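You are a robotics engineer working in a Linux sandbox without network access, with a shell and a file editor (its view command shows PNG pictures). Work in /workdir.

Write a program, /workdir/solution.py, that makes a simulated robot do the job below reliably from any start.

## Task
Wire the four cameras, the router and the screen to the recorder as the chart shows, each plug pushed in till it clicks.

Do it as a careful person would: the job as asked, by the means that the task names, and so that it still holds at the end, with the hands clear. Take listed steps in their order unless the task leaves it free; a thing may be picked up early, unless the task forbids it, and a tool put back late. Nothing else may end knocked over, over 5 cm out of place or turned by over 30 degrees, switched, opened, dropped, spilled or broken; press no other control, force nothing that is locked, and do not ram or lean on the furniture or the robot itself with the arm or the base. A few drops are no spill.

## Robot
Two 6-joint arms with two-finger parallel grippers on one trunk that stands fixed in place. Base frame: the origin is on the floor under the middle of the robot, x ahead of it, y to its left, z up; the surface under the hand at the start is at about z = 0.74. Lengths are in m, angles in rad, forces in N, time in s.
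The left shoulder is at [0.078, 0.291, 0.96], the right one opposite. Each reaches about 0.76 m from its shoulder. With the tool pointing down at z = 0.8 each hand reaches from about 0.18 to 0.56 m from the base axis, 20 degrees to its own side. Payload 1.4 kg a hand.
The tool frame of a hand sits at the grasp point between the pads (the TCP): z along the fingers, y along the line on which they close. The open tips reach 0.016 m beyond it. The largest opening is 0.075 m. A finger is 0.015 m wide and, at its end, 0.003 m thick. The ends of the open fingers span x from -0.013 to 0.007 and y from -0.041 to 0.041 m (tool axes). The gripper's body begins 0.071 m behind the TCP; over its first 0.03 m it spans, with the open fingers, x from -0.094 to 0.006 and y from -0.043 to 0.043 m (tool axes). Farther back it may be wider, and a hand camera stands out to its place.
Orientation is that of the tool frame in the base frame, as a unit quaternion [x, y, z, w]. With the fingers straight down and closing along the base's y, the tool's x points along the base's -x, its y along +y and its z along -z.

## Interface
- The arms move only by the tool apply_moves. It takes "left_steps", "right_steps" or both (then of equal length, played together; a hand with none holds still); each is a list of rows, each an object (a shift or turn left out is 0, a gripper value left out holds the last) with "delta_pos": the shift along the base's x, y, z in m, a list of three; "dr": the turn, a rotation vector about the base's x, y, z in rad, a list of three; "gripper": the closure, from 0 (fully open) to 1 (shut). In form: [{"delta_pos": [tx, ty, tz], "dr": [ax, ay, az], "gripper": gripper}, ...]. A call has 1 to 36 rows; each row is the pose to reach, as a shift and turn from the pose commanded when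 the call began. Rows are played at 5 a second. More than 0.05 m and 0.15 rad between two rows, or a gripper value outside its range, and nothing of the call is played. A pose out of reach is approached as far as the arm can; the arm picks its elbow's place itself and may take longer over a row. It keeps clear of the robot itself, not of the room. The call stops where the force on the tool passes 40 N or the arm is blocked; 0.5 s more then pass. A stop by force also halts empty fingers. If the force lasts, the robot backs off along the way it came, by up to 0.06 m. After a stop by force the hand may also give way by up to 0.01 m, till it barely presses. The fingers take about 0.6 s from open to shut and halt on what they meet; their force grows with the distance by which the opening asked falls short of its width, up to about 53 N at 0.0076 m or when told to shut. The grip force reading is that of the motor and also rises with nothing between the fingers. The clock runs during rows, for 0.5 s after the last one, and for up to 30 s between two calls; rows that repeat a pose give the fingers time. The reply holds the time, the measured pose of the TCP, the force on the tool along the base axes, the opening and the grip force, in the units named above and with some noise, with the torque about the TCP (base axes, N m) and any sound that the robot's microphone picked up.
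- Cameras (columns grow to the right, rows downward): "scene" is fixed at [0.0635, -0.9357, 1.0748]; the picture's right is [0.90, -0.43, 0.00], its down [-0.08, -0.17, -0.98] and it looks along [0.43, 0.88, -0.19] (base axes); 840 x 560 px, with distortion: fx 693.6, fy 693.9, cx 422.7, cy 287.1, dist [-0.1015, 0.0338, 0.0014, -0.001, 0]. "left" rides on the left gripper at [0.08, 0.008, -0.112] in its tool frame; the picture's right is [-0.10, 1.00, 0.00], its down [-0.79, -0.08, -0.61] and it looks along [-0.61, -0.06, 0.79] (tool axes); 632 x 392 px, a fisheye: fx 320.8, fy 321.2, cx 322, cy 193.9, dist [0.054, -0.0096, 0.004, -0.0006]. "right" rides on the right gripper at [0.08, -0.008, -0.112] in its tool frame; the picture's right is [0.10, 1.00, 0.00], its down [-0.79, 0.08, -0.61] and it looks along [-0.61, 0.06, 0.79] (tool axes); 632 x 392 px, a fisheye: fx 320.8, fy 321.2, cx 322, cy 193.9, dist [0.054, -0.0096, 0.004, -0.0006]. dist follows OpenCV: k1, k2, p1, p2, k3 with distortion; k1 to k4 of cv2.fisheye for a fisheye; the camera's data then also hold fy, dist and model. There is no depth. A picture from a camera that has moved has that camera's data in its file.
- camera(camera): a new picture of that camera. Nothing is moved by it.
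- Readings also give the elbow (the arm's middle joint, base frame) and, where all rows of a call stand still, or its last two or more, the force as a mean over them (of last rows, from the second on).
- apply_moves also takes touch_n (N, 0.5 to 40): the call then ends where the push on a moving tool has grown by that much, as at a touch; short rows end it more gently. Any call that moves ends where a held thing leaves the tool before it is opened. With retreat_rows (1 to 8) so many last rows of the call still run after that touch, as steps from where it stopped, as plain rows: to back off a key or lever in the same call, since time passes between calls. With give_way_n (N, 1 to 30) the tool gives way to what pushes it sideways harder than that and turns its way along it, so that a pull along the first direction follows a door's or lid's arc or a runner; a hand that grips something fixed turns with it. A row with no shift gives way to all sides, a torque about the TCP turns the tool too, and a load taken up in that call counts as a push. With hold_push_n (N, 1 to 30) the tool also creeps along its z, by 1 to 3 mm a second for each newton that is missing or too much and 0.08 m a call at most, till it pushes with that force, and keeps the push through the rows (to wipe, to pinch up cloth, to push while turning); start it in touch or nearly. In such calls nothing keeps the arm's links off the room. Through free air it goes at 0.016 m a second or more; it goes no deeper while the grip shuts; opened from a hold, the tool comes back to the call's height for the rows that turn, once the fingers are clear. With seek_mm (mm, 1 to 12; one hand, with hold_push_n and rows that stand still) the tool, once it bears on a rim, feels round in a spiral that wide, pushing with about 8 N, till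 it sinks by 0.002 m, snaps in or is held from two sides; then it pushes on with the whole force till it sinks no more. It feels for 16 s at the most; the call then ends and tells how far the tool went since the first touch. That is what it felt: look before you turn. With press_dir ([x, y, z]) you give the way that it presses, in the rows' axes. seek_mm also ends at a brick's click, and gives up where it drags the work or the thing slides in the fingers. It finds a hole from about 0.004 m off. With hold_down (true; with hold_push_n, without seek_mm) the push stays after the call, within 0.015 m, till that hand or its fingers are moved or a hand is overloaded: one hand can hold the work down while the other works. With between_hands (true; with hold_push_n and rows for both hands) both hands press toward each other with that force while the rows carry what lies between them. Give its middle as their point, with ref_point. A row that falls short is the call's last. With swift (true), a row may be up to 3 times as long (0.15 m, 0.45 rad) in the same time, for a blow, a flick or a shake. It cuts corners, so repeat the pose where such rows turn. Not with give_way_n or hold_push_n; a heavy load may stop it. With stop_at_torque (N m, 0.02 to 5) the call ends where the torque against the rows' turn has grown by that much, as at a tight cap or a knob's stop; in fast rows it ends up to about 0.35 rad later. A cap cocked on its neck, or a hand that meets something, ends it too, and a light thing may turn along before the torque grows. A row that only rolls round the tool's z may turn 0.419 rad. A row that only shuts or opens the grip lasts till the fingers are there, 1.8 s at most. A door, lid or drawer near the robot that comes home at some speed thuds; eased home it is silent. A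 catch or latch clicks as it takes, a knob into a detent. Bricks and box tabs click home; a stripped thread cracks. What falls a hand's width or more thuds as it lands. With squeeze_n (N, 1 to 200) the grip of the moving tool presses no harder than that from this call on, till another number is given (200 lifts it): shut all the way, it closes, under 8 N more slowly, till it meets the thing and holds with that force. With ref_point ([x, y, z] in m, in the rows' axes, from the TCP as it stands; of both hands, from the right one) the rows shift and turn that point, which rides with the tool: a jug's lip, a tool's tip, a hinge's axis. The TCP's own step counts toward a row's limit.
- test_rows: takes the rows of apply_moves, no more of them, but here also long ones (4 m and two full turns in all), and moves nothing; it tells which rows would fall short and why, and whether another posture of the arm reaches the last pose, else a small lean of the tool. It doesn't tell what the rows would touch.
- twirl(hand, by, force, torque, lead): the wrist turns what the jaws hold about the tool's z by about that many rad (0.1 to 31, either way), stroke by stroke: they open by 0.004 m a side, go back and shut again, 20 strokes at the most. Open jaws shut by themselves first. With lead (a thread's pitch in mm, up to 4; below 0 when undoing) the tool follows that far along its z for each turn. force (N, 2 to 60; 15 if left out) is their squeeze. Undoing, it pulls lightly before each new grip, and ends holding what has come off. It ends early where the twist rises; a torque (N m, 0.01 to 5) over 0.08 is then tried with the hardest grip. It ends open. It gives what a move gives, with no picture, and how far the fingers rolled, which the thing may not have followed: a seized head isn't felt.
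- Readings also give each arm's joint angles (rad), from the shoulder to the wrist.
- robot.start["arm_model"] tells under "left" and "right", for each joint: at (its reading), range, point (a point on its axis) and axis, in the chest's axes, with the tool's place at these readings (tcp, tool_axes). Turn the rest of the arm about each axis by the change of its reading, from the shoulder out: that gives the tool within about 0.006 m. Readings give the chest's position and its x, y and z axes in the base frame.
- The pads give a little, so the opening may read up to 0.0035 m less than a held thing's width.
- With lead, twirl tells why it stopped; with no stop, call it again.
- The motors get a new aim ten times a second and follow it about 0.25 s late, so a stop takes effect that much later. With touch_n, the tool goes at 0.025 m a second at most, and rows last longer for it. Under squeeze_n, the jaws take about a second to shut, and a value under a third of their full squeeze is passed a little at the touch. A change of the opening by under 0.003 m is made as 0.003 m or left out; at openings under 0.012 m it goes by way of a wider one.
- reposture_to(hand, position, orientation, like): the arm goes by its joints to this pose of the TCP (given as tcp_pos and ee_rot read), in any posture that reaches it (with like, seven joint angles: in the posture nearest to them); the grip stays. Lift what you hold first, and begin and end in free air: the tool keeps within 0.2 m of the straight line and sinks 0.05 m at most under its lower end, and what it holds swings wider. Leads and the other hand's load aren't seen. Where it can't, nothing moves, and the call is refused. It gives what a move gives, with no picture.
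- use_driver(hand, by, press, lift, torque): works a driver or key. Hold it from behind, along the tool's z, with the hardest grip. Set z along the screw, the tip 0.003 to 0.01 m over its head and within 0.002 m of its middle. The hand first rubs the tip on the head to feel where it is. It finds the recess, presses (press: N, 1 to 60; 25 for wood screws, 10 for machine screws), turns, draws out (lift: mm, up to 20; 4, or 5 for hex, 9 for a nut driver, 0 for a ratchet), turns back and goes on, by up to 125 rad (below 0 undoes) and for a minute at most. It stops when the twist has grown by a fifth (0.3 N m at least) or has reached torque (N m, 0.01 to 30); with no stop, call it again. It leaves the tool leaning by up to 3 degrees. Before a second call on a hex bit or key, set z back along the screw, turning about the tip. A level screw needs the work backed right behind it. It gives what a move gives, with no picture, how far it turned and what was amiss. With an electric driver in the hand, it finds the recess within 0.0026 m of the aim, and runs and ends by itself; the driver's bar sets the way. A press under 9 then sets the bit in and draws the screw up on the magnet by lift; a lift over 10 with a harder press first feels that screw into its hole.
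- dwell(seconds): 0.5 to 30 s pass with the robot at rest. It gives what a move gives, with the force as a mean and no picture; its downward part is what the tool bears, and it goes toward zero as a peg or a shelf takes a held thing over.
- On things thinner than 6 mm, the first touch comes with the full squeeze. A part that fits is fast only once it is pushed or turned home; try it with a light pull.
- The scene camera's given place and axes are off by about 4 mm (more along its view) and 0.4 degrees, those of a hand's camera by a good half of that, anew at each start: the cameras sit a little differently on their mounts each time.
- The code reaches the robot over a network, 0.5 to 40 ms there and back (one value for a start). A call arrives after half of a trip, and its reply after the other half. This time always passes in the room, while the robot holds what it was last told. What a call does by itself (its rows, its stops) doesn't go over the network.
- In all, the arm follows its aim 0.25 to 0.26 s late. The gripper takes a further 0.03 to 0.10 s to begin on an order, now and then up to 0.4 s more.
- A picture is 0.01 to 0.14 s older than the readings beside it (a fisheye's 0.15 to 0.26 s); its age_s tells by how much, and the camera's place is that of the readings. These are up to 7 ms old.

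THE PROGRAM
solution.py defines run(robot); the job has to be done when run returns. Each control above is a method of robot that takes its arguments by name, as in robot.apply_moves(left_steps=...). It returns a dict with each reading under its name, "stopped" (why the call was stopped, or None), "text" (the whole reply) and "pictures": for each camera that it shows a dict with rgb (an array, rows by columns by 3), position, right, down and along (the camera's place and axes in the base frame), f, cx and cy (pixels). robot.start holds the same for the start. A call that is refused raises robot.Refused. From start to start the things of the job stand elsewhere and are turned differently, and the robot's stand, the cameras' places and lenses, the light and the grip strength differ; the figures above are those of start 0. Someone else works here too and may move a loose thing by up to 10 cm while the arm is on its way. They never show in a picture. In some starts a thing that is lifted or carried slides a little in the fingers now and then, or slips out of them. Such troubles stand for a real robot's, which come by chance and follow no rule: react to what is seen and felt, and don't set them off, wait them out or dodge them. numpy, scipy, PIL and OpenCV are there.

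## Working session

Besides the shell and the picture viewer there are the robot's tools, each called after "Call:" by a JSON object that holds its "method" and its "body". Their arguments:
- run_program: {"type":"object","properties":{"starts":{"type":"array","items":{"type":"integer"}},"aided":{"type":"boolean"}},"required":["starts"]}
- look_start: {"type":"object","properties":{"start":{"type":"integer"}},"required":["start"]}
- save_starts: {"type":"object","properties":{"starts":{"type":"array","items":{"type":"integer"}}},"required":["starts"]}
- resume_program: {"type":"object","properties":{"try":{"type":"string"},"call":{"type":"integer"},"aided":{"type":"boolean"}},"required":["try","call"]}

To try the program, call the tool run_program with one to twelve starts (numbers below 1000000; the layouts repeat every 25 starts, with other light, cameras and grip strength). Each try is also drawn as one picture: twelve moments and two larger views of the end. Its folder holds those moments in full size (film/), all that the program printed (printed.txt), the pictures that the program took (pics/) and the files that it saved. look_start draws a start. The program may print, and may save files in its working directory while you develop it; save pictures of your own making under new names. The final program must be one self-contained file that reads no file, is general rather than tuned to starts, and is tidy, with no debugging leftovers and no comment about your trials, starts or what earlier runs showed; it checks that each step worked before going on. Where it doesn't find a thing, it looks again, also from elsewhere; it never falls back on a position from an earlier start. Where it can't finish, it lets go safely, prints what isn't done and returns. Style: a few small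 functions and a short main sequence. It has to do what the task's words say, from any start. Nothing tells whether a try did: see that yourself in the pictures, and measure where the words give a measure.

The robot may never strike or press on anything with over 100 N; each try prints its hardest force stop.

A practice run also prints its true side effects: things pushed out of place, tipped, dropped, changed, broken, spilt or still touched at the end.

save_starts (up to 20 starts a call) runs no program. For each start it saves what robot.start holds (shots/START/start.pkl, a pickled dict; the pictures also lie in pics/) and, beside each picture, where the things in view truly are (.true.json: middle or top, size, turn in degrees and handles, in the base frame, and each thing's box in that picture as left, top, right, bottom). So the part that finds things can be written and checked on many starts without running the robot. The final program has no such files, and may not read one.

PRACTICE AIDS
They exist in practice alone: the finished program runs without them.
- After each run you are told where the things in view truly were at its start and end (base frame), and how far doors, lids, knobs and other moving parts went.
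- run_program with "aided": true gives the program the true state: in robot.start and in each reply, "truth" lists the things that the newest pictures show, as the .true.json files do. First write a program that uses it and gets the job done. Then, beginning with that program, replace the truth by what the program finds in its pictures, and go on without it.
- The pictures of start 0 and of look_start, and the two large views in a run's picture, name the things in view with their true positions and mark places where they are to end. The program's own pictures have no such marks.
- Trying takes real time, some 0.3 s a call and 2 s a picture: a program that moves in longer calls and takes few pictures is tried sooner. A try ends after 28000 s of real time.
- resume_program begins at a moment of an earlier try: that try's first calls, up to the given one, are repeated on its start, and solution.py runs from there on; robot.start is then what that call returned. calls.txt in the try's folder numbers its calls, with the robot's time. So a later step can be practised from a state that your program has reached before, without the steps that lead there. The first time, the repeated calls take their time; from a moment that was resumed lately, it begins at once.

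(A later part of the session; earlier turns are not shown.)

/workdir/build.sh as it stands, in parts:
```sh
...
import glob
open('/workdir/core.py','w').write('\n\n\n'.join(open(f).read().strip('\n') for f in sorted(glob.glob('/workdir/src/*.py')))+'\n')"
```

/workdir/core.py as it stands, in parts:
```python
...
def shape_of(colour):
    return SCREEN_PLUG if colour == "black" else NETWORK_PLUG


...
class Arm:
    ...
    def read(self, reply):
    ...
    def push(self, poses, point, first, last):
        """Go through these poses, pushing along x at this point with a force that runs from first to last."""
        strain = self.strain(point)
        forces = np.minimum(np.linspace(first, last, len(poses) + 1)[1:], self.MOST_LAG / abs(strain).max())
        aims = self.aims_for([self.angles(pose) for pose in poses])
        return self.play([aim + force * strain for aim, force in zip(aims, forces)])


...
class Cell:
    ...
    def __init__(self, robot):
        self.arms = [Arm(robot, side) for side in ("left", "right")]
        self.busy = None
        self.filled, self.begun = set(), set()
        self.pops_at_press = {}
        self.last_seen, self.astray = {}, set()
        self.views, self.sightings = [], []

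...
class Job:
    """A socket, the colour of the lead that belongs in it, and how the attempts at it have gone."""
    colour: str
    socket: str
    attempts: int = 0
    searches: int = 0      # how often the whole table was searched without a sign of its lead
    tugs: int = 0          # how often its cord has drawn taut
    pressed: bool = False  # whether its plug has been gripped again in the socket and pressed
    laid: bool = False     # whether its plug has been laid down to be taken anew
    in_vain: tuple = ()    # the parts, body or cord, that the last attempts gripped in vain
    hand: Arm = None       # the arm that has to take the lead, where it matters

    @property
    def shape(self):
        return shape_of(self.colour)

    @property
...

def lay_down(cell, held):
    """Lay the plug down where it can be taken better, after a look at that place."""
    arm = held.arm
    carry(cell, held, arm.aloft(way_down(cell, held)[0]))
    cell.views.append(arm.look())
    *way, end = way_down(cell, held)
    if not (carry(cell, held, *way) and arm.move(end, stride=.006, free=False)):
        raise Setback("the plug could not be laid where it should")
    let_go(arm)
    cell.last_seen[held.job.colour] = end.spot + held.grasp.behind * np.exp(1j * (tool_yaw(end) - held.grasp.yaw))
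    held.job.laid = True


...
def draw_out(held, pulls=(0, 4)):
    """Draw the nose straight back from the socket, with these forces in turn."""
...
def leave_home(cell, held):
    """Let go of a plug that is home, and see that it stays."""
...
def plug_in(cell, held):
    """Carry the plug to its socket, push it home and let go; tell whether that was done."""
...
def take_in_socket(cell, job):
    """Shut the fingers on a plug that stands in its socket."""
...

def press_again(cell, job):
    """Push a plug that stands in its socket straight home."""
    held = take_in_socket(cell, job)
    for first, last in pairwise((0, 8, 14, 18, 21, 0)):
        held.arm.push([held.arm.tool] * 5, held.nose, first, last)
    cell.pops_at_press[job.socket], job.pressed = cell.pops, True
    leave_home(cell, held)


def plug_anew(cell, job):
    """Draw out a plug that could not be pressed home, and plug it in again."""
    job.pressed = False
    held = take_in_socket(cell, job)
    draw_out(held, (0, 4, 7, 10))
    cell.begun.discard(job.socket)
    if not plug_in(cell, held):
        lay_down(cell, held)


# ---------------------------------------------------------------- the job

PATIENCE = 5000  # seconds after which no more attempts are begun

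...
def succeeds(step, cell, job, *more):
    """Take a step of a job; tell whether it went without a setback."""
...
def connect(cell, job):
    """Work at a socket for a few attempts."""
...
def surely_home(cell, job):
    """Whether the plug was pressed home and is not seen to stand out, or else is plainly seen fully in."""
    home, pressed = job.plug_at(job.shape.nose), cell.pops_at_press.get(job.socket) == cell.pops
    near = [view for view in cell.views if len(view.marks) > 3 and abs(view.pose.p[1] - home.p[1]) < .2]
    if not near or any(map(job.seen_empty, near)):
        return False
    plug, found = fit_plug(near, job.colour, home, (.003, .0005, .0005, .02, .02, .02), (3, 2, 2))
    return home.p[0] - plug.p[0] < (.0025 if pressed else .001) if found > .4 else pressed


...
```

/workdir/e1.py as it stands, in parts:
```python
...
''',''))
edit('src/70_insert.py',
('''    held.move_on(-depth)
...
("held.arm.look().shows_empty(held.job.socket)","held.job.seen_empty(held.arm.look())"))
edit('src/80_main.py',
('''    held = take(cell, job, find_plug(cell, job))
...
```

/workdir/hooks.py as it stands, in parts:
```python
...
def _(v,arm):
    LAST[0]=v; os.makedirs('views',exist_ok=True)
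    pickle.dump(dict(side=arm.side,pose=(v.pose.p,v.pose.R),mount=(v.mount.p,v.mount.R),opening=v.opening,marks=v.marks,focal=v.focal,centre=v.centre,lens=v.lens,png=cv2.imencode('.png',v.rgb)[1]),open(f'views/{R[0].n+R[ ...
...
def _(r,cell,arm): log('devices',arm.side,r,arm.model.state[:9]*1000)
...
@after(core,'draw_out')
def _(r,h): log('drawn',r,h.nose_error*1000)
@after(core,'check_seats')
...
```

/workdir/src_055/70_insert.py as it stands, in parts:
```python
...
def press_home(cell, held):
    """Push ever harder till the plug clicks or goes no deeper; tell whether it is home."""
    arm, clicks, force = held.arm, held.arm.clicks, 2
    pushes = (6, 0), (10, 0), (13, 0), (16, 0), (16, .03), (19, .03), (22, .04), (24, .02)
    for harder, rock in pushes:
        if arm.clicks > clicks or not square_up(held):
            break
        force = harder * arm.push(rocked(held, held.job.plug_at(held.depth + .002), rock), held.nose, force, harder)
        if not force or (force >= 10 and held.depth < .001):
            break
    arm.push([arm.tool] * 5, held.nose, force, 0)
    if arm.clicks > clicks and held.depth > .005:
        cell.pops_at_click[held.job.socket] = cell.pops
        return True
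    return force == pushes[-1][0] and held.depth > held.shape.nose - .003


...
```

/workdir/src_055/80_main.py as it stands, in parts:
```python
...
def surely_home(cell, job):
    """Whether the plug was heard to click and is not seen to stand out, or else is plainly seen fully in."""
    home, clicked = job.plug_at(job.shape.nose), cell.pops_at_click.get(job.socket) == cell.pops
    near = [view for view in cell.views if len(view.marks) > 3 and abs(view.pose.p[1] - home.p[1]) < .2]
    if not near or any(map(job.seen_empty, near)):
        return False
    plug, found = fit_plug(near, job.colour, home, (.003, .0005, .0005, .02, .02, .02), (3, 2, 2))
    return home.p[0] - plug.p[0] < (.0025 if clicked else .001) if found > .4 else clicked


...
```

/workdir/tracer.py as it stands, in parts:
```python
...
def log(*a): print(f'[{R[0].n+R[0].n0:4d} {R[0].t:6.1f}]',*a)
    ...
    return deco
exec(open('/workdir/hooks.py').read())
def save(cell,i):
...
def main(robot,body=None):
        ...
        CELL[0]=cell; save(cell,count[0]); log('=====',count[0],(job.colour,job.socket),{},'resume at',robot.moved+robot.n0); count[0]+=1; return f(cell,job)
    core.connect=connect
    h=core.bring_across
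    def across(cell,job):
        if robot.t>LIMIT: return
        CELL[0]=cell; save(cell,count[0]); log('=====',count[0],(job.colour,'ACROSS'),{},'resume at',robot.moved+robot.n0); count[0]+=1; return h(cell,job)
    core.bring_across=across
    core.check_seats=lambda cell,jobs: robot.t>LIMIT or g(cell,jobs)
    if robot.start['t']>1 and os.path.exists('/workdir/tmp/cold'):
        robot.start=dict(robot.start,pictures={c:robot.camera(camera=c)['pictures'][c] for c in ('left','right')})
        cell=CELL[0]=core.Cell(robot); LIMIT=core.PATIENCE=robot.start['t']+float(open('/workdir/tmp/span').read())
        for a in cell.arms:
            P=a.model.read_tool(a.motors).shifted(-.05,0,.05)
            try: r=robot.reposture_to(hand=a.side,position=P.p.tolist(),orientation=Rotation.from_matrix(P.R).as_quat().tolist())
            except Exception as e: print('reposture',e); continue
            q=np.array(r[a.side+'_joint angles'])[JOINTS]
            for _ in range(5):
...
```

```bash
cd /workdir && for x in "052_start228:PLUGGED 3" "052_start232:PLUGGED 1" "037_start188:PLUGGED 4" "037_start198:PLUGGED 2" "036_start163:PLUGGED NET" "036_start152:PLUGGED 4" "030_start122:PLUGGED JETTY" "030_start110:PLUGGED 2"; do r=${x%%:*}; echo "== $x"; grep -v "slip\|spot " runs/$r/out.txt | grep -m1 -B14 "${x##*:}" | grep "push\|enter\|felt\|#" | cut -c14-110; done; for r in 037_start188 037_start198 036_start163 036_start152; do echo $r; grep "seat \|doubtful" runs/$r/out.txt | cut -c15-70 | tr '\n' ';' | cut -c1-700; echo; done; python3 -c "
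import core; print(core.shape_of('black').nose,core.shape_of('blue').nose)"
```

```text
== 052_start228:PLUGGED 3
 felt -0.6
 enter True (0, 0.001) [ 4.1  0.4 -0. ] [-8.9, -1.0, 3.0]
    push 6 nose [  6.6 -24.3  45.3] ang [ 0.   0.  -0.3] [-5.6, -1.3, -0.4]
    push 10 nose [  7.1 -22.1  45. ] ang [0. 0. 0.] [-15.7, -0.7, -3.1]
    push 13 nose [ 10.7 -22.8  45. ] ang [ 0.  -0.4  0.2] [-15.6, -0.4, -2.6]
    push 16 nose [ 12.1 -22.6  45.7] ang [-0.   0.   0.2] [-17.8, 0.9, 0.9]
    push 16 nose [ 12.7 -23.5  44.7] ang [-0.3  0.1  0.2] [-21.2, 1.0, 3.0]
    push 19 nose [ 12.8 -23.4  45.2] ang [-0.6  0.2  0.2] [-22.5, 0.8, 2.9]
    push 22 nose [ 12.5 -22.7  44.7] ang [-0.5  0.1  0.3] [-29.1, -0.1, 1.3]
    push 24 nose [ 12.4 -22.6  44.5] ang [-0.5  0.   0.3] [-26.9, -0.4, 4.3]
    push 0 nose [ 15.2 -23.4  42.4] ang [ 0.1  0.5 -0.1] [-1.0, 0.7, 2.2]
== 052_start232:PLUGGED 1
 felt 0.0
 enter True (0, 0.001) [3.2 0.4 0.6] [-7.6, 3.0, 2.8]
    push 6 nose [ 3.4 69.1 44.6] ang [-0.1  0.3  0.1] [-4.7, -2.1, -1.4]
    push 10 nose [ 7.1 69.8 45.6] ang [-0.1 -0.2  0. ] [-15.3, 3.7, -1.0]
    push 13 nose [ 8.3 69.8 45.2] ang [ 0.5  0.2 -0.1] [-19.6, 3.2, -0.1]
    push 16 nose [ 8.1 69.5 45.2] ang [ 0.4  0.2 -0.1] [-22.2, 3.0, 0.5]
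    push 16 nose [11.1 69.2 44.8] ang [ 0.1 -0.2  0.3] [-20.5, 4.2, -1.0]
    push 19 nose [12.2 69.  45.1] ang [ 0.1 -0.3 -0.2] [-23.5, 4.6, 1.9]
    push 22 nose [12.3 69.7 44.8] ang [ 0.7 -0.  -0.2] [-23.8, 1.7, 2.7]
    push 24 nose [13.  69.6 45.3] ang [ 0.6 -0.3 -0.3] [-32.6, 6.5, -0.9]
    push 0 nose [16.2 67.8 43.5] ang [-0.4  0.6 -0.1] [5.1, -4.0, -1.8]
== 037_start188:PLUGGED 4
 felt -1.0
 enter True (0, 0.001) [6.3 1.8 0.9] [-8.2, -2.7, 1.8]
    push 6 nose [  6.8 -69.   45.6] ang [-0.2  0.4 -0. ] [-6.8, 0.1, 1.2]
    push 10 nose [  7.8 -69.   45.8] ang [-0.3  0.2  0.1] [-9.8, 1.3, 1.4]
    push 13 nose [ 10.  -69.5  44.8] ang [-0.4  0.  -0. ] [-16.3, -1.6, -0.3]
    push 16 nose [ 11.6 -69.2  44.6] ang [-0.4  0.   0.1] [-27.1, -3.5, 4.0]
    push 16 nose [ 13.  -69.5  45.3] ang [-0.8  0.   0.1] [-25.2, -3.0, 3.3]
    push 19 nose [ 12.1 -68.1  45.3] ang [-0.7 -0.1  0.4] [-26.3, -2.2, 3.4]
    push 22 nose [ 12.5 -69.1  45.3] ang [-0.9  0.1  0.2] [-31.8, -2.3, 2.6]
    push 24 nose [ 12.8 -68.5  45. ] ang [-0.9  0.   0.3] [-29.1, 0.1, 3.7]
    push 0 nose [ 15.7 -67.2  43.1] ang [ 0.3  0.6 -0. ] [1.2, 0.8, -1.9]
== 037_start198:PLUGGED 2
 felt -3.7
 enter True (0, 0.001) [3.4 0.3 0.8] [-6.8, 1.2, 1.4]
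    push 6 nose [ 3.5 23.  44.3] ang [-0.2  0.1  0.4] [-3.0, -1.6, -2.4]
    push 10 nose [ 6.4 22.6 45.5] ang [-0.1 -0.3  0.3] [-15.0, 2.6, 2.1]
    push 13 nose [ 8.  23.1 45.2] ang [ 0.4 -0.   0.2] [-19.0, 2.8, 1.7]
    push 16 nose [ 8.5 23.  45.4] ang [ 0.6 -0.   0.1] [-18.2, 1.0, 0.8]
    push 16 nose [10.6 23.3 44.1] ang [ 0.7 -0.5  0. ] [-23.8, 5.9, 1.4]
    push 19 nose [10.5 22.9 45. ] ang [ 1.4 -0.  -0.1] [-27.1, 4.8, 1.5]
    push 22 nose [10.4 23.5 44.6] ang [ 1.3 -0.2 -0.2] [-32.1, 5.1, 2.4]
    push 24 nose [10.7 23.5 44.5] ang [ 1.4 -0.1 -0.3] [-35.9, 8.3, 3.6]
    push 0 nose [12.9 21.6 43.8] ang [-0.3  0.6 -0.2] [1.7, -0.4, -4.3]
== 036_start163:PLUGGED NET
 felt -0.3
 enter True (0, 0.001) [2.7 0.1 0.3] [-8.6, 2.2, 1.9]
    push 6 nose [  5.4 114.6  45.7] ang [-0.3 -0.   0.2] [-4.8, -1.9, -1.2]
    push 10 nose [  6.2 115.3  44. ] ang [ 0.1  0.  -0. ] [-15.0, 2.6, -0.1]
    push 13 nose [  8.1 115.2  45.1] ang [-0.1  0.   0.3] [-20.7, 2.6, 2.3]
    push 16 nose [ 11.  115.5  45.9] ang [-0.  -0.3 -0.1] [-14.2, -1.6, -1.1]
    push 16 nose [ 12.1 115.6  44.5] ang [ 0.3 -0.4  0.2] [-22.4, 2.2, 0.4]
    push 19 nose [ 12.3 114.5  44.9] ang [0.4 0.1 0. ] [-27.7, 5.6, 1.8]
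    push 22 nose [ 12.5 116.4  44.6] ang [ 0.6 -0.5  0.2] [-29.2, 3.5, 1.5]
    push 24 nose [ 12.7 114.7  45.1] ang [ 0.3 -0.2 -0.1] [-35.3, 5.8, 4.9]
    push 0 nose [ 15.7 116.1  44. ] ang [-0.1  0.5 -0. ] [-2.2, 0.4, -1.7]
== 036_start152:PLUGGED 4
 felt -7.5
 enter True (0, 0.001) [3.6 0.7 0.7] [-5.7, -0.3, 2.1]
    push 6 nose [  5.5 -68.8  45.3] ang [ 0.2  0.  -0.1] [-2.5, 2.0, -4.5]
    push 10 nose [  6.9 -69.5  44.4] ang [-0.1 -0.   0. ] [-13.0, -3.0, 2.5]
    push 13 nose [  8.4 -68.9  45.5] ang [-0.3  0.1  0.1] [-20.6, -3.2, 2.3]
    push 16 nose [  8.4 -69.3  45.2] ang [-0.3 -0.  -0. ] [-22.1, -1.3, 4.1]
    push 16 nose [  9.4 -70.7  44.6] ang [-0.7 -0.3 -0.3] [-25.4, -1.9, 4.4]
    push 19 nose [  8.2 -68.7  45. ] ang [-0.5 -0.6  0.1] [-31.4, -3.8, 3.0]
    push 22 nose [  8.8 -69.4  45.1] ang [-0.7 -0.8 -0. ] [-34.1, -3.6, 4.8]
    push 24 nose [  8.3 -68.6  45.3] ang [-0.8 -0.3  0.1] [-31.9, -2.4, 3.4]
    push 0 nose [ 10.3 -66.3  44.1] ang [0.3 0.7 0.1] [0.3, -0.4, -3.1]
== 030_start122:PLUGGED JETTY
 felt 1.9
 enter True (0, 0.001) [ 3.7 -0.9  1. ] [-9.3, 1.6, 4.3]
    push 6 nose [   6.  -309.6   45.6] ang [ 0.  -0.3 -0. ] [-7.0, 1.3, -0.1]
    push 10 nose [   6.5 -308.9   45.2] ang [0.1 0.1 0.2] [-13.8, 1.6, 1.5]
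    push 13 nose [   8.2 -308.5   45.4] ang [ 0.3  0.1 -0. ] [-15.7, 1.5, 3.1]
    push 16 nose [  11.  -309.1   45.2] ang [ 0.1 -0.1  0.1] [-18.9, 2.6, -0.1]
    push 16 nose [  12.3 -309.4   44.2] ang [ 0.2 -0.2  0.2] [-16.4, 2.2, -0.9]
    push 19 nose [  12.8 -309.1   45.1] ang [ 0.1 -0.1  0.3] [-27.5, 3.6, 0.4]
    push 22 nose [  12.9 -308.7   45.1] ang [ 0.3 -0.1  0.4] [-31.7, 3.3, 2.5]
    push 24 nose [  13.1 -309.3   44.9] ang [0.3 0.2 0.3] [-26.4, 1.5, 3.7]
    push 0 nose [  16.2 -309.9   44.3] ang [-0.1  0.4 -0. ] [4.1, 0.0, -1.8]
== 030_start110:PLUGGED 2
 felt -0.4
 enter True (0, 0.001) [4.7 0.6 2.1] [-7.3, -2.8, 2.2]
    push 6 nose [ 7.  20.6 45.1] ang [-0.5  0.  -0.3] [-5.4, -1.6, -1.4]
    push 10 nose [ 5.7 23.8 45.8] ang [-0.4  0.1  0.2] [-8.6, 1.3, -2.8]
    push 13 nose [ 7.5 21.2 45.2] ang [-0.4  0.2 -0.1] [-13.7, -2.9, -1.2]
    push 16 nose [10.9 22.  44.9] ang [-0.1 -0.2 -0.1] [-18.0, -3.1, -0.2]
    push 16 nose [12.9 21.3 45. ] ang [-0.5 -0.5 -0.4] [-21.4, -3.6, 1.6]
    push 19 nose [12.2 22.5 45.4] ang [-0.8 -0.2 -0.3] [-20.8, 0.2, 1.7]
    push 22 nose [12.6 21.7 44.5] ang [-0.9  0.  -0.6] [-32.9, -6.8, 2.1]
    push 24 nose [12.7 22.3 45.6] ang [-0.5 -0.4 -0.4] [-30.2, -2.9, 2.3]
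    push 0 nose [15.4 23.7 43.4] ang [ 0.4  0.5 -0. ] [-3.2, 0.7, -1.6]
037_start188
seat white [-14.  201.9  45. ] 0.00 4;seat white [-14.1 115.5  45. ] 0.89 4;seat black [ -14.  -207.7   45. ] 0.00 4;seat black [ -16.3 -114.3   44.8] 0.04 4;seat green [ -13.6 -383.4   44.7] 0.93 2;seat green [-13.9 -23.1  45. ] 0.86 3;seat blue [-13.8 289.2  44.6] 0.93 3;seat blue [-14.   69.4  45. ] 0.79 3;seat yellow [-14.3 364.1  44.9] 0.88 3;seat yellow [-14.1  23.6  45. ] 0.90 4;seat red [ -13.4 -309.3   44.7] 0.88 3;seat red [-13.9 -68.6  45.4] 0.92 3;doubtful set() open set();

037_start198
seat white [-14.  201.9  45. ] 0.00 4;seat white [-14.  115.2  44.9] 0.89 4;seat black [ -17.1 -207.8   44.8] 0.02 4;seat black [ -17.5 -114.8   45. ] 0.04 4;seat green [ -13.1 -383.8   44.5] 0.93 2;seat green [-14.  -23.   45.1] 0.80 3;seat blue [-13.7 289.7  44.8] 0.93 3;seat blue [-13.9  68.9  44.9] 0.82 3;seat yellow [-14.  364.1  45.2] 0.87 3;seat yellow [-15.5  23.5  45.2] 0.89 4;seat red [ -13.4 -309.3   44.8] 0.87 3;seat red [-13.6 -68.5  45.2] 0.90 3;doubtful {'2'} open set();

036_start163
seat white [-14.  201.9  45. ] 0.00 4;seat white [-14.1 115.2  45. ] 0.88 4;seat green [ -14.2 -383.2   45.1] 0.94 2;seat black [ -14.  -206.7   44.8] 0.40 4;seat black [ -14.4 -113.5   44.8] 0.36 4;seat yellow [-13.9  22.8  45. ] 0.83 3;seat yellow [-14.7 363.9  45. ] 0.89 3;seat green [-13.8 -22.9  45.1] 0.80 4;seat red [ -14.2 -308.6   44.8] 0.85 3;seat red [-13.7 -68.9  45.2] 0.92 3;seat blue [-14.2 289.5  44.9] 0.94 3;seat blue [-15.3  69.2  45.2] 0.85 3;doubtful set() open set();

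036_start152
seat white [-14.  201.9  45. ] 0.00 4;seat white [-14.1 115.5  45.1] 0.88 4;seat green [ -13.  -384.    44.7] 0.94 2;seat black [ -12.6 -207.6   44.3] 0.11 4;seat black [ -13.5 -114.6   44.1] 0.19 4;seat yellow [-14.4  23.1  44.9] 0.88 4;seat yellow [-14.1 365.1  45.1] 0.91 3;seat green [-14.1 -22.9  45.1] 0.75 3;seat red [ -13.2 -309.1   44.5] 0.85 3;seat red [-18.  -69.   45.1] 0.83 3;seat blue [-13.8 289.7  44.9] 0.94 3;seat blue [-14.1  69.1  45.2] 0.81 3;doubtful {'4'} open set();

0.01 0.013
```

```bash
cd /workdir && python3 - <<'EOF'
import glob
def sub(path,old,new):
    s=open(path).read(); assert s.count(old)==1,(path,old); open(path,'w').write(s.replace(old,new))
for f in glob.glob('src/*.py'):
    s=open(f).read().replace('pops_at_press','pops_at_click')
    s=s.replace('''    pressed: bool = False  # whether its plug has been gripped again in the socket and pressed
''','''    pops: int = None       # how many plugs had been heard to come out when its own was pressed again
''')
    open(f,'w').write(s)
p='src/70_insert.py'; s=open(p).read()
old=s[s.index('def press_again'):]
old=old[:old.index('        lay_down(cell, held)')+len('        lay_down(cell, held)')]
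sub(p,old,'''def press_again(cell, job):
    """Push a plug that stands in its socket straight home."""
    held = take_in_socket(cell, job)
    arm, clicks = held.arm, held.arm.clicks
    for first, last in pairwise((0, 8, 14, 18, 21, 0)):
        arm.push([arm.tool] * 5, held.nose, first, last)
    if arm.clicks > clicks or job.socket in cell.pops_at_click:
        cell.pops_at_click[job.socket] = cell.pops
    job.pops = cell.pops
    leave_home(cell, held)


def plug_anew(cell, job):
    """Draw out a plug that is still in doubt and plug it in again; one that withstands the pull has clicked."""
    job.pops = None
    held = take_in_socket(cell, job)
    cell.pops_at_click[job.socket] = cell.pops
    draw_out(held, (0, 4, 7, 10))
    del cell.pops_at_click[job.socket]
    cell.begun.discard(job.socket)
    if not plug_in(cell, held):
        lay_down(cell, held)''')
p='src/80_main.py'
sub(p,'''        stubborn = job.pressed and cell.pops_at_click[job.socket] == cell.pops
        succeeds(attempt if job.socket not in cell.begun else plug_anew if stubborn else press_again, cell, job)
''','''        mend = plug_anew if job.pops == cell.pops else press_again
        succeeds(mend if job.socket in cell.begun else attempt, cell, job)
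''')
sub(p,'''"""Whether the plug was pressed home and is not seen to stand out, or else is plainly seen fully in."""
    home, pressed =''','''"""Whether the plug was heard to click and is not seen to stand out, or else is plainly seen fully in."""
    home, clicked =''')
sub(p,'(.0025 if pressed else .001) if found > .4 else pressed','(.0025 if clicked else .0007) if found > .4 else clicked')
open('tmp/cold','w').write('''cell.filled|={'ROUTER','NET','MONITOR','SCREEN','PORCH','3','GATE','1'}
for job in (Job('black','SCREEN',pops=0),Job('white','ROUTER')):
    cell.filled.discard(job.socket); cell.begun.add(job.socket); job.pops=cell.pops
    core.connect(cell,job)
    log('after',cell.filled,cell.begun,cell.pops,cell.pops_at_click,job)
''')
sub('hooks.py',"def _(r,h): log('drawn'","def _(r,h,*a): log('drawn'")
EOF
sh build.sh; python3 -c "import core"; awk 'length>120' core.py; diff tmp/solution_055.py core.py | grep -c '^[<>]'; sed -n '/^def connect/,$p' core.py; cp stub.py solution.py
```

```text
54
def connect(cell, job):
    """Work at a socket for a few attempts."""
    for _ in range(7):
        if job.socket in cell.filled or job.searches > 3 or max(arm.clock for arm in cell.arms) > PATIENCE:
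            break
        mend = plug_anew if job.pops == cell.pops else press_again
        succeeds(mend if job.socket in cell.begun else attempt, cell, job)


def note_leads(cell):
    """Note about where the plugs of each lead lie, and which leads lie on the side away from their device."""
    for colour, (device, _) in CHART.items():
        plugs = [s.lying for view in cell.views for s in spot_plugs(view, colour) if s.quality > .62]
        ends = [plug([(0, 0, 0), (-HALF_LEAD, 0, 0)]) for plug in plugs or [Pose((-.25, 0, 0))]]
        cell.last_seen[colour], middle = np.median(ends, axis=0) @ (1, 1j, 0)
        if middle.imag * SOCKET_Y[device] < 0:
            cell.astray.add(colour)


def surely_home(cell, job):
    """Whether the plug was heard to click and is not seen to stand out, or else is plainly seen fully in."""
    home, clicked = job.plug_at(job.shape.nose), cell.pops_at_click.get(job.socket) == cell.pops
    near = [view for view in cell.views if len(view.marks) > 3 and abs(view.pose.p[1] - home.p[1]) < .2]
    if not near or any(map(job.seen_empty, near)):
        return False
    plug, found = fit_plug(near, job.colour, home, (.003, .0005, .0005, .02, .02, .02), (3, 2, 2))
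    return home.p[0] - plug.p[0] < (.0025 if clicked else .0007) if found > .4 else clicked


def check_seats(cell, jobs):
    """Look along the row of devices; a plug that is not seen to be fully in has to be pressed again."""
    cell.views = []
    for y in (.39, .28, .17, .06, -.06, -.17, -.28, -.39):
        cell.look_from(cell.arms[y < 0], tool_pose((-.13, y, .13), 0, .5))
    doubtful = {job.socket for job in jobs if job.socket in cell.filled and not surely_home(cell, job)}
    cell.filled -= doubtful
    cell.begun |= doubtful


def wire(cell):
    """Wire lead after lead; then check the plugs and make up for what is missing."""
    jobs = [Job(colour, socket) for colour in ORDER for socket in CHART[colour]]
    for job in jobs:
        if job.colour in cell.astray:
            bring_across(cell, job)
        connect(cell, job)
    check_seats(cell, jobs)
    for _ in range(8):
        if len(cell.filled) == len(jobs):
            break
        for job in jobs:
            connect(cell, job)
        check_seats(cell, jobs)


def run(robot):
    cell = Cell(robot)
    for arm in cell.arms:
        arm.move(parked(arm))
    if all(find_devices(cell, arm) for arm in cell.arms):
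        note_leads(cell)
        wire(cell)
        cell.park()
    for socket in sorted(set(SOCKET_Y) - cell.filled):
        print(f"not done: no plug is home in {socket}")
```

Call:
{"method": "resume_program", "body": {"try": "055_start253", "call": 461, "aided": true}}

```text
start 253: the program ran to its end; ended at 795 s after 82 calls; force stops 0; side effects: none; picture: runs/058_start253/film.png
truly, at the start (base frame, m): blue lead middle [0.34, 0.044, 0.743]; blue plug middle [0.285, -0.097, 0.746], turned 166.0 degrees; blue plug middle [0.324, -0.106, 0.746], turned 166.0 degrees; yellow lead middle [0.404, -0.393, 0.743]; yellow plug middle [0.384, -0.244, 0.746], turned 0.0 degrees; yellow plug middle [0.424, -0.244, 0.746], turned 0.0 degrees; green lead middle [0.305, -0.455, 0.743]; green plug middle [0.296, -0.305, 0.746], turned -4.0 degrees; green plug middle [0.336, -0.308, 0.746], turned -4.0 degrees; red lead middle [0.408, 0.02, 0.744]; red plug middle [0.369, -0.125, 0.746], turned 173.0 degrees; red plug middle [0.409, -0.132, 0.746], turned 174.0 degrees; white lead middle [0.457, 0.052, 0.744]; white plug middle [0.484, -0.094, 0.746], turned -165.0 degrees; white plug middle [0.514, -0.089, 0.746], turned -165.0 degrees; black lead middle [0.5, -0.463, 0.743]
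truly, at the end (base frame, m): blue lead middle [0.396, -0.007, 0.761]; blue plug middle [0.529, -0.12, 0.784], turned -92.0 degrees; blue plug middle [0.536, 0.1, 0.785], turned -89.0 degrees; yellow lead middle [0.404, -0.394, 0.743]; yellow plug middle [0.383, -0.244, 0.746], turned -5.0 degrees; yellow plug middle [0.426, -0.247, 0.747], turned 9.0 degrees; green lead middle [0.431, -0.389, 0.765]; green plug middle [0.536, -0.213, 0.785], turned -90.0 degrees; green plug middle [0.536, -0.575, 0.785], turned -91.0 degrees; red lead middle [0.368, 0.023, 0.745]; red plug middle [0.384, -0.123, 0.746], turned -167.0 degrees; red plug middle [0.406, -0.124, 0.747], turned -165.0 degrees; white lead middle [0.391, -0.017, 0.759]; white plug middle [0.536, -0.075, 0.785], turned -91.0 degrees; white plug middle [0.535, 0.012, 0.784], turned -91.0 degrees; black lead middle [0.395, -0.338, 0.757]
```

```bash
cd /workdir && cp tmp/solution_055.py solution.py; grep -v "spot \|slip" runs/058_start253/out.txt | cut -c1-260; timeout 200 python3 smoke.py -l 2>&1 | tail -3
```

```text
[  15  694.1] devices left True [  -1.2   -1.7    8.8   44.4   -3.9   13.4  535.5 -191.4  741.1]
[  24  709.9] devices right True [ -12.3    5.4   13.6  -23.2  -21.6  -43.2  550.3 -194.3  736.4]
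[  24  709.9] astray {'yellow', 'red'}
[  24  709.9] leads {'blue': '-250,0', 'yellow': '-145,-56', 'green': '-250,0', 'red': '-144,67', 'white': '-250,0', 'black': '-250,0'}
[  24  709.9] lag [array([-3., -4., 12.,  1., -3., -7.]), array([ -8.,  -7.,  -1.,  18.,   1., -17.])]
[  24  709.9] ===== 0 ('black', 'SCREEN') {} resume at 24
[  28  721.1] shut 0.0193 55.3 pad [-0. -0.  0.] tilt 0.76 tipz 35.0
   [#29 t=722.8] {'heard': 'pop'}
[  29  722.8]    push 0 nose [  -7.2 -115.2   51.6] ang [ 0.1 -1.7 -0.2] [1.7, 0.1, -2.8]
[  30  723.9]    push 0 nose [  -7.7 -115.2   51.6] ang [-0.   0.1  0. ] [2.1, 0.1, -2.6]
[  30  723.9] drawn None [-7.7 -0.3  6.6]
[  36  731.0] measure 0.54 [ 0.6 -0.9  2.7] [-0.  -1.3 -0.1] pad [-0.7  1.  -2.9] tilt 0.74
[  42  739.2] felt 0.4
[  47  747.5] enter True (0, 0.001) [ 2.3 -1.5  0.4] [-10.5, -0.7, 5.5]
[  49  748.9]    push 6 nose [   3.1 -115.4   45.6] ang [-0.1  0.4 -0.1] [-7.5, -0.3, 0.8]
[  51  750.4]    push 10 nose [   2.7 -116.1   45. ] ang [-0.1  0.4 -0.3] [-11.5, -0.6, 1.9]
[  53  751.9]    push 13 nose [   4.4 -116.    44.5] ang [-0.2 -0.  -0.3] [-16.2, -0.9, 0.4]
   [#55 t=753.3] {'heard': 'snap'}
[  55  753.3]    push 16 nose [   8.3 -116.1   45. ] ang [-0.3 -0.2 -0.2] [-23.5, -0.3, 2.2]
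[  56  754.8]    push 0 nose [  10.8 -116.7   43.7] ang [-0.2  0.2 -0.1] [0.1, -0.7, 0.1]
[  56  754.8] press True [10.8 -1.8 -1.3]
[  58  757.9] let go 19.1 [ -20.1 -114.3   87.7]
[  59  757.9] PLUGGED SCREEN
[  59  757.9] after {'ROUTER', '1', 'PORCH', 'MONITOR', 'GATE', '3', 'NET', 'SCREEN'} set() 1 {'SCREEN': 1} Job(colour='black', socket='SCREEN', attempts=1, searches=0, tugs=np.int64(0), pops=None, laid=False, in_vain=(), hand=None)
[  59  757.9] ===== 1 ('white', 'ROUTER') {} resume at 58
[  63  766.2] shut 0.0152 56.1 pad [-0. -0.  0.] tilt 0.76 tipz 37.8
[  64  767.9]    push 0 nose [ 10.1 203.6  44.5] ang [ 2.6 -3.5 -0.6] [19.8, 10.0, -10.1]
[  65  769.7]    push -4 nose [  9.1 203.3  43.5] ang [ 2.7 -3.5 -0.9] [22.2, 8.3, -9.1]
[  66  771.4]    push -7 nose [  8.7 203.4  43.3] ang [ 2.5 -3.3 -0.9] [24.6, 8.8, -2.8]
[  67  773.3]    push -10 nose [  8.5 203.5  43.3] ang [ 3.  -3.2 -0.7] [26.2, 8.3, -2.3]
[  68  775.0]    push 0 nose [  7.4 205.6  45.6] ang [-0.2 -0.6  0.5] [4.1, 1.0, 0.7]
[  68  775.0] setback the plug sticks in the socket
white lead to ROUTER: the plug sticks in the socket
[  70  778.0] let go 15.1 [-27.7 206.4  85. ]
[  74  784.5] shut 0.0152 55.8 pad [-0. -0.  0.] tilt 0.76 tipz 38.8
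[  75  786.0]    push 8 nose [ 11.6 201.2  45.9] ang [-0.1 -0.2 -0.1] [-11.6, -3.6, 2.0]
[  76  787.5]    push 14 nose [ 10.7 200.7  45.8] ang [-0.  -0.1 -0.1] [-11.7, 2.6, -0.6]
[  77  789.0]    push 18 nose [ 10.5 200.4  45.2] ang [-0.  -0.  -0.1] [-18.0, -0.6, -2.2]
[  78  790.5]    push 21 nose [  9.9 200.2  45.4] ang [-0.1 -0.  -0. ] [-21.7, -1.0, -2.0]
[  79  792.0]    push 0 nose [ 13.  199.7  44.4] ang [ 0.2  0.3 -0. ] [0.9, 2.4, 0.2]
[  81  795.0] let go 14.9 [-21.2 201.3  87. ]
[  82  795.0] REPRESSED ROUTER True
[  82  795.0] after {'ROUTER', '1', 'PORCH', 'MONITOR', 'GATE', '3', 'NET', 'SCREEN'} set() 1 {'SCREEN': 1, 'ROUTER': 1} Job(colour='white', socket='ROUTER', attempts=2, searches=0, tugs=0, pops=1, laid=False, in_vain=(), hand=None)
[  82  795.0] END real 182 cpu 11 missing {'JETTY', 'YARD', '2', '4'}
smoke ok
```

```bash
cd /workdir && cp core.py solution.py && rm -rf src_059 && cp -r src src_059 && grep -c "tracer\|open(" solution.py; python3 -c "import solution; print(solution.run)"
```

```text
0
<function run at 0x7f4adef29ee0>
```

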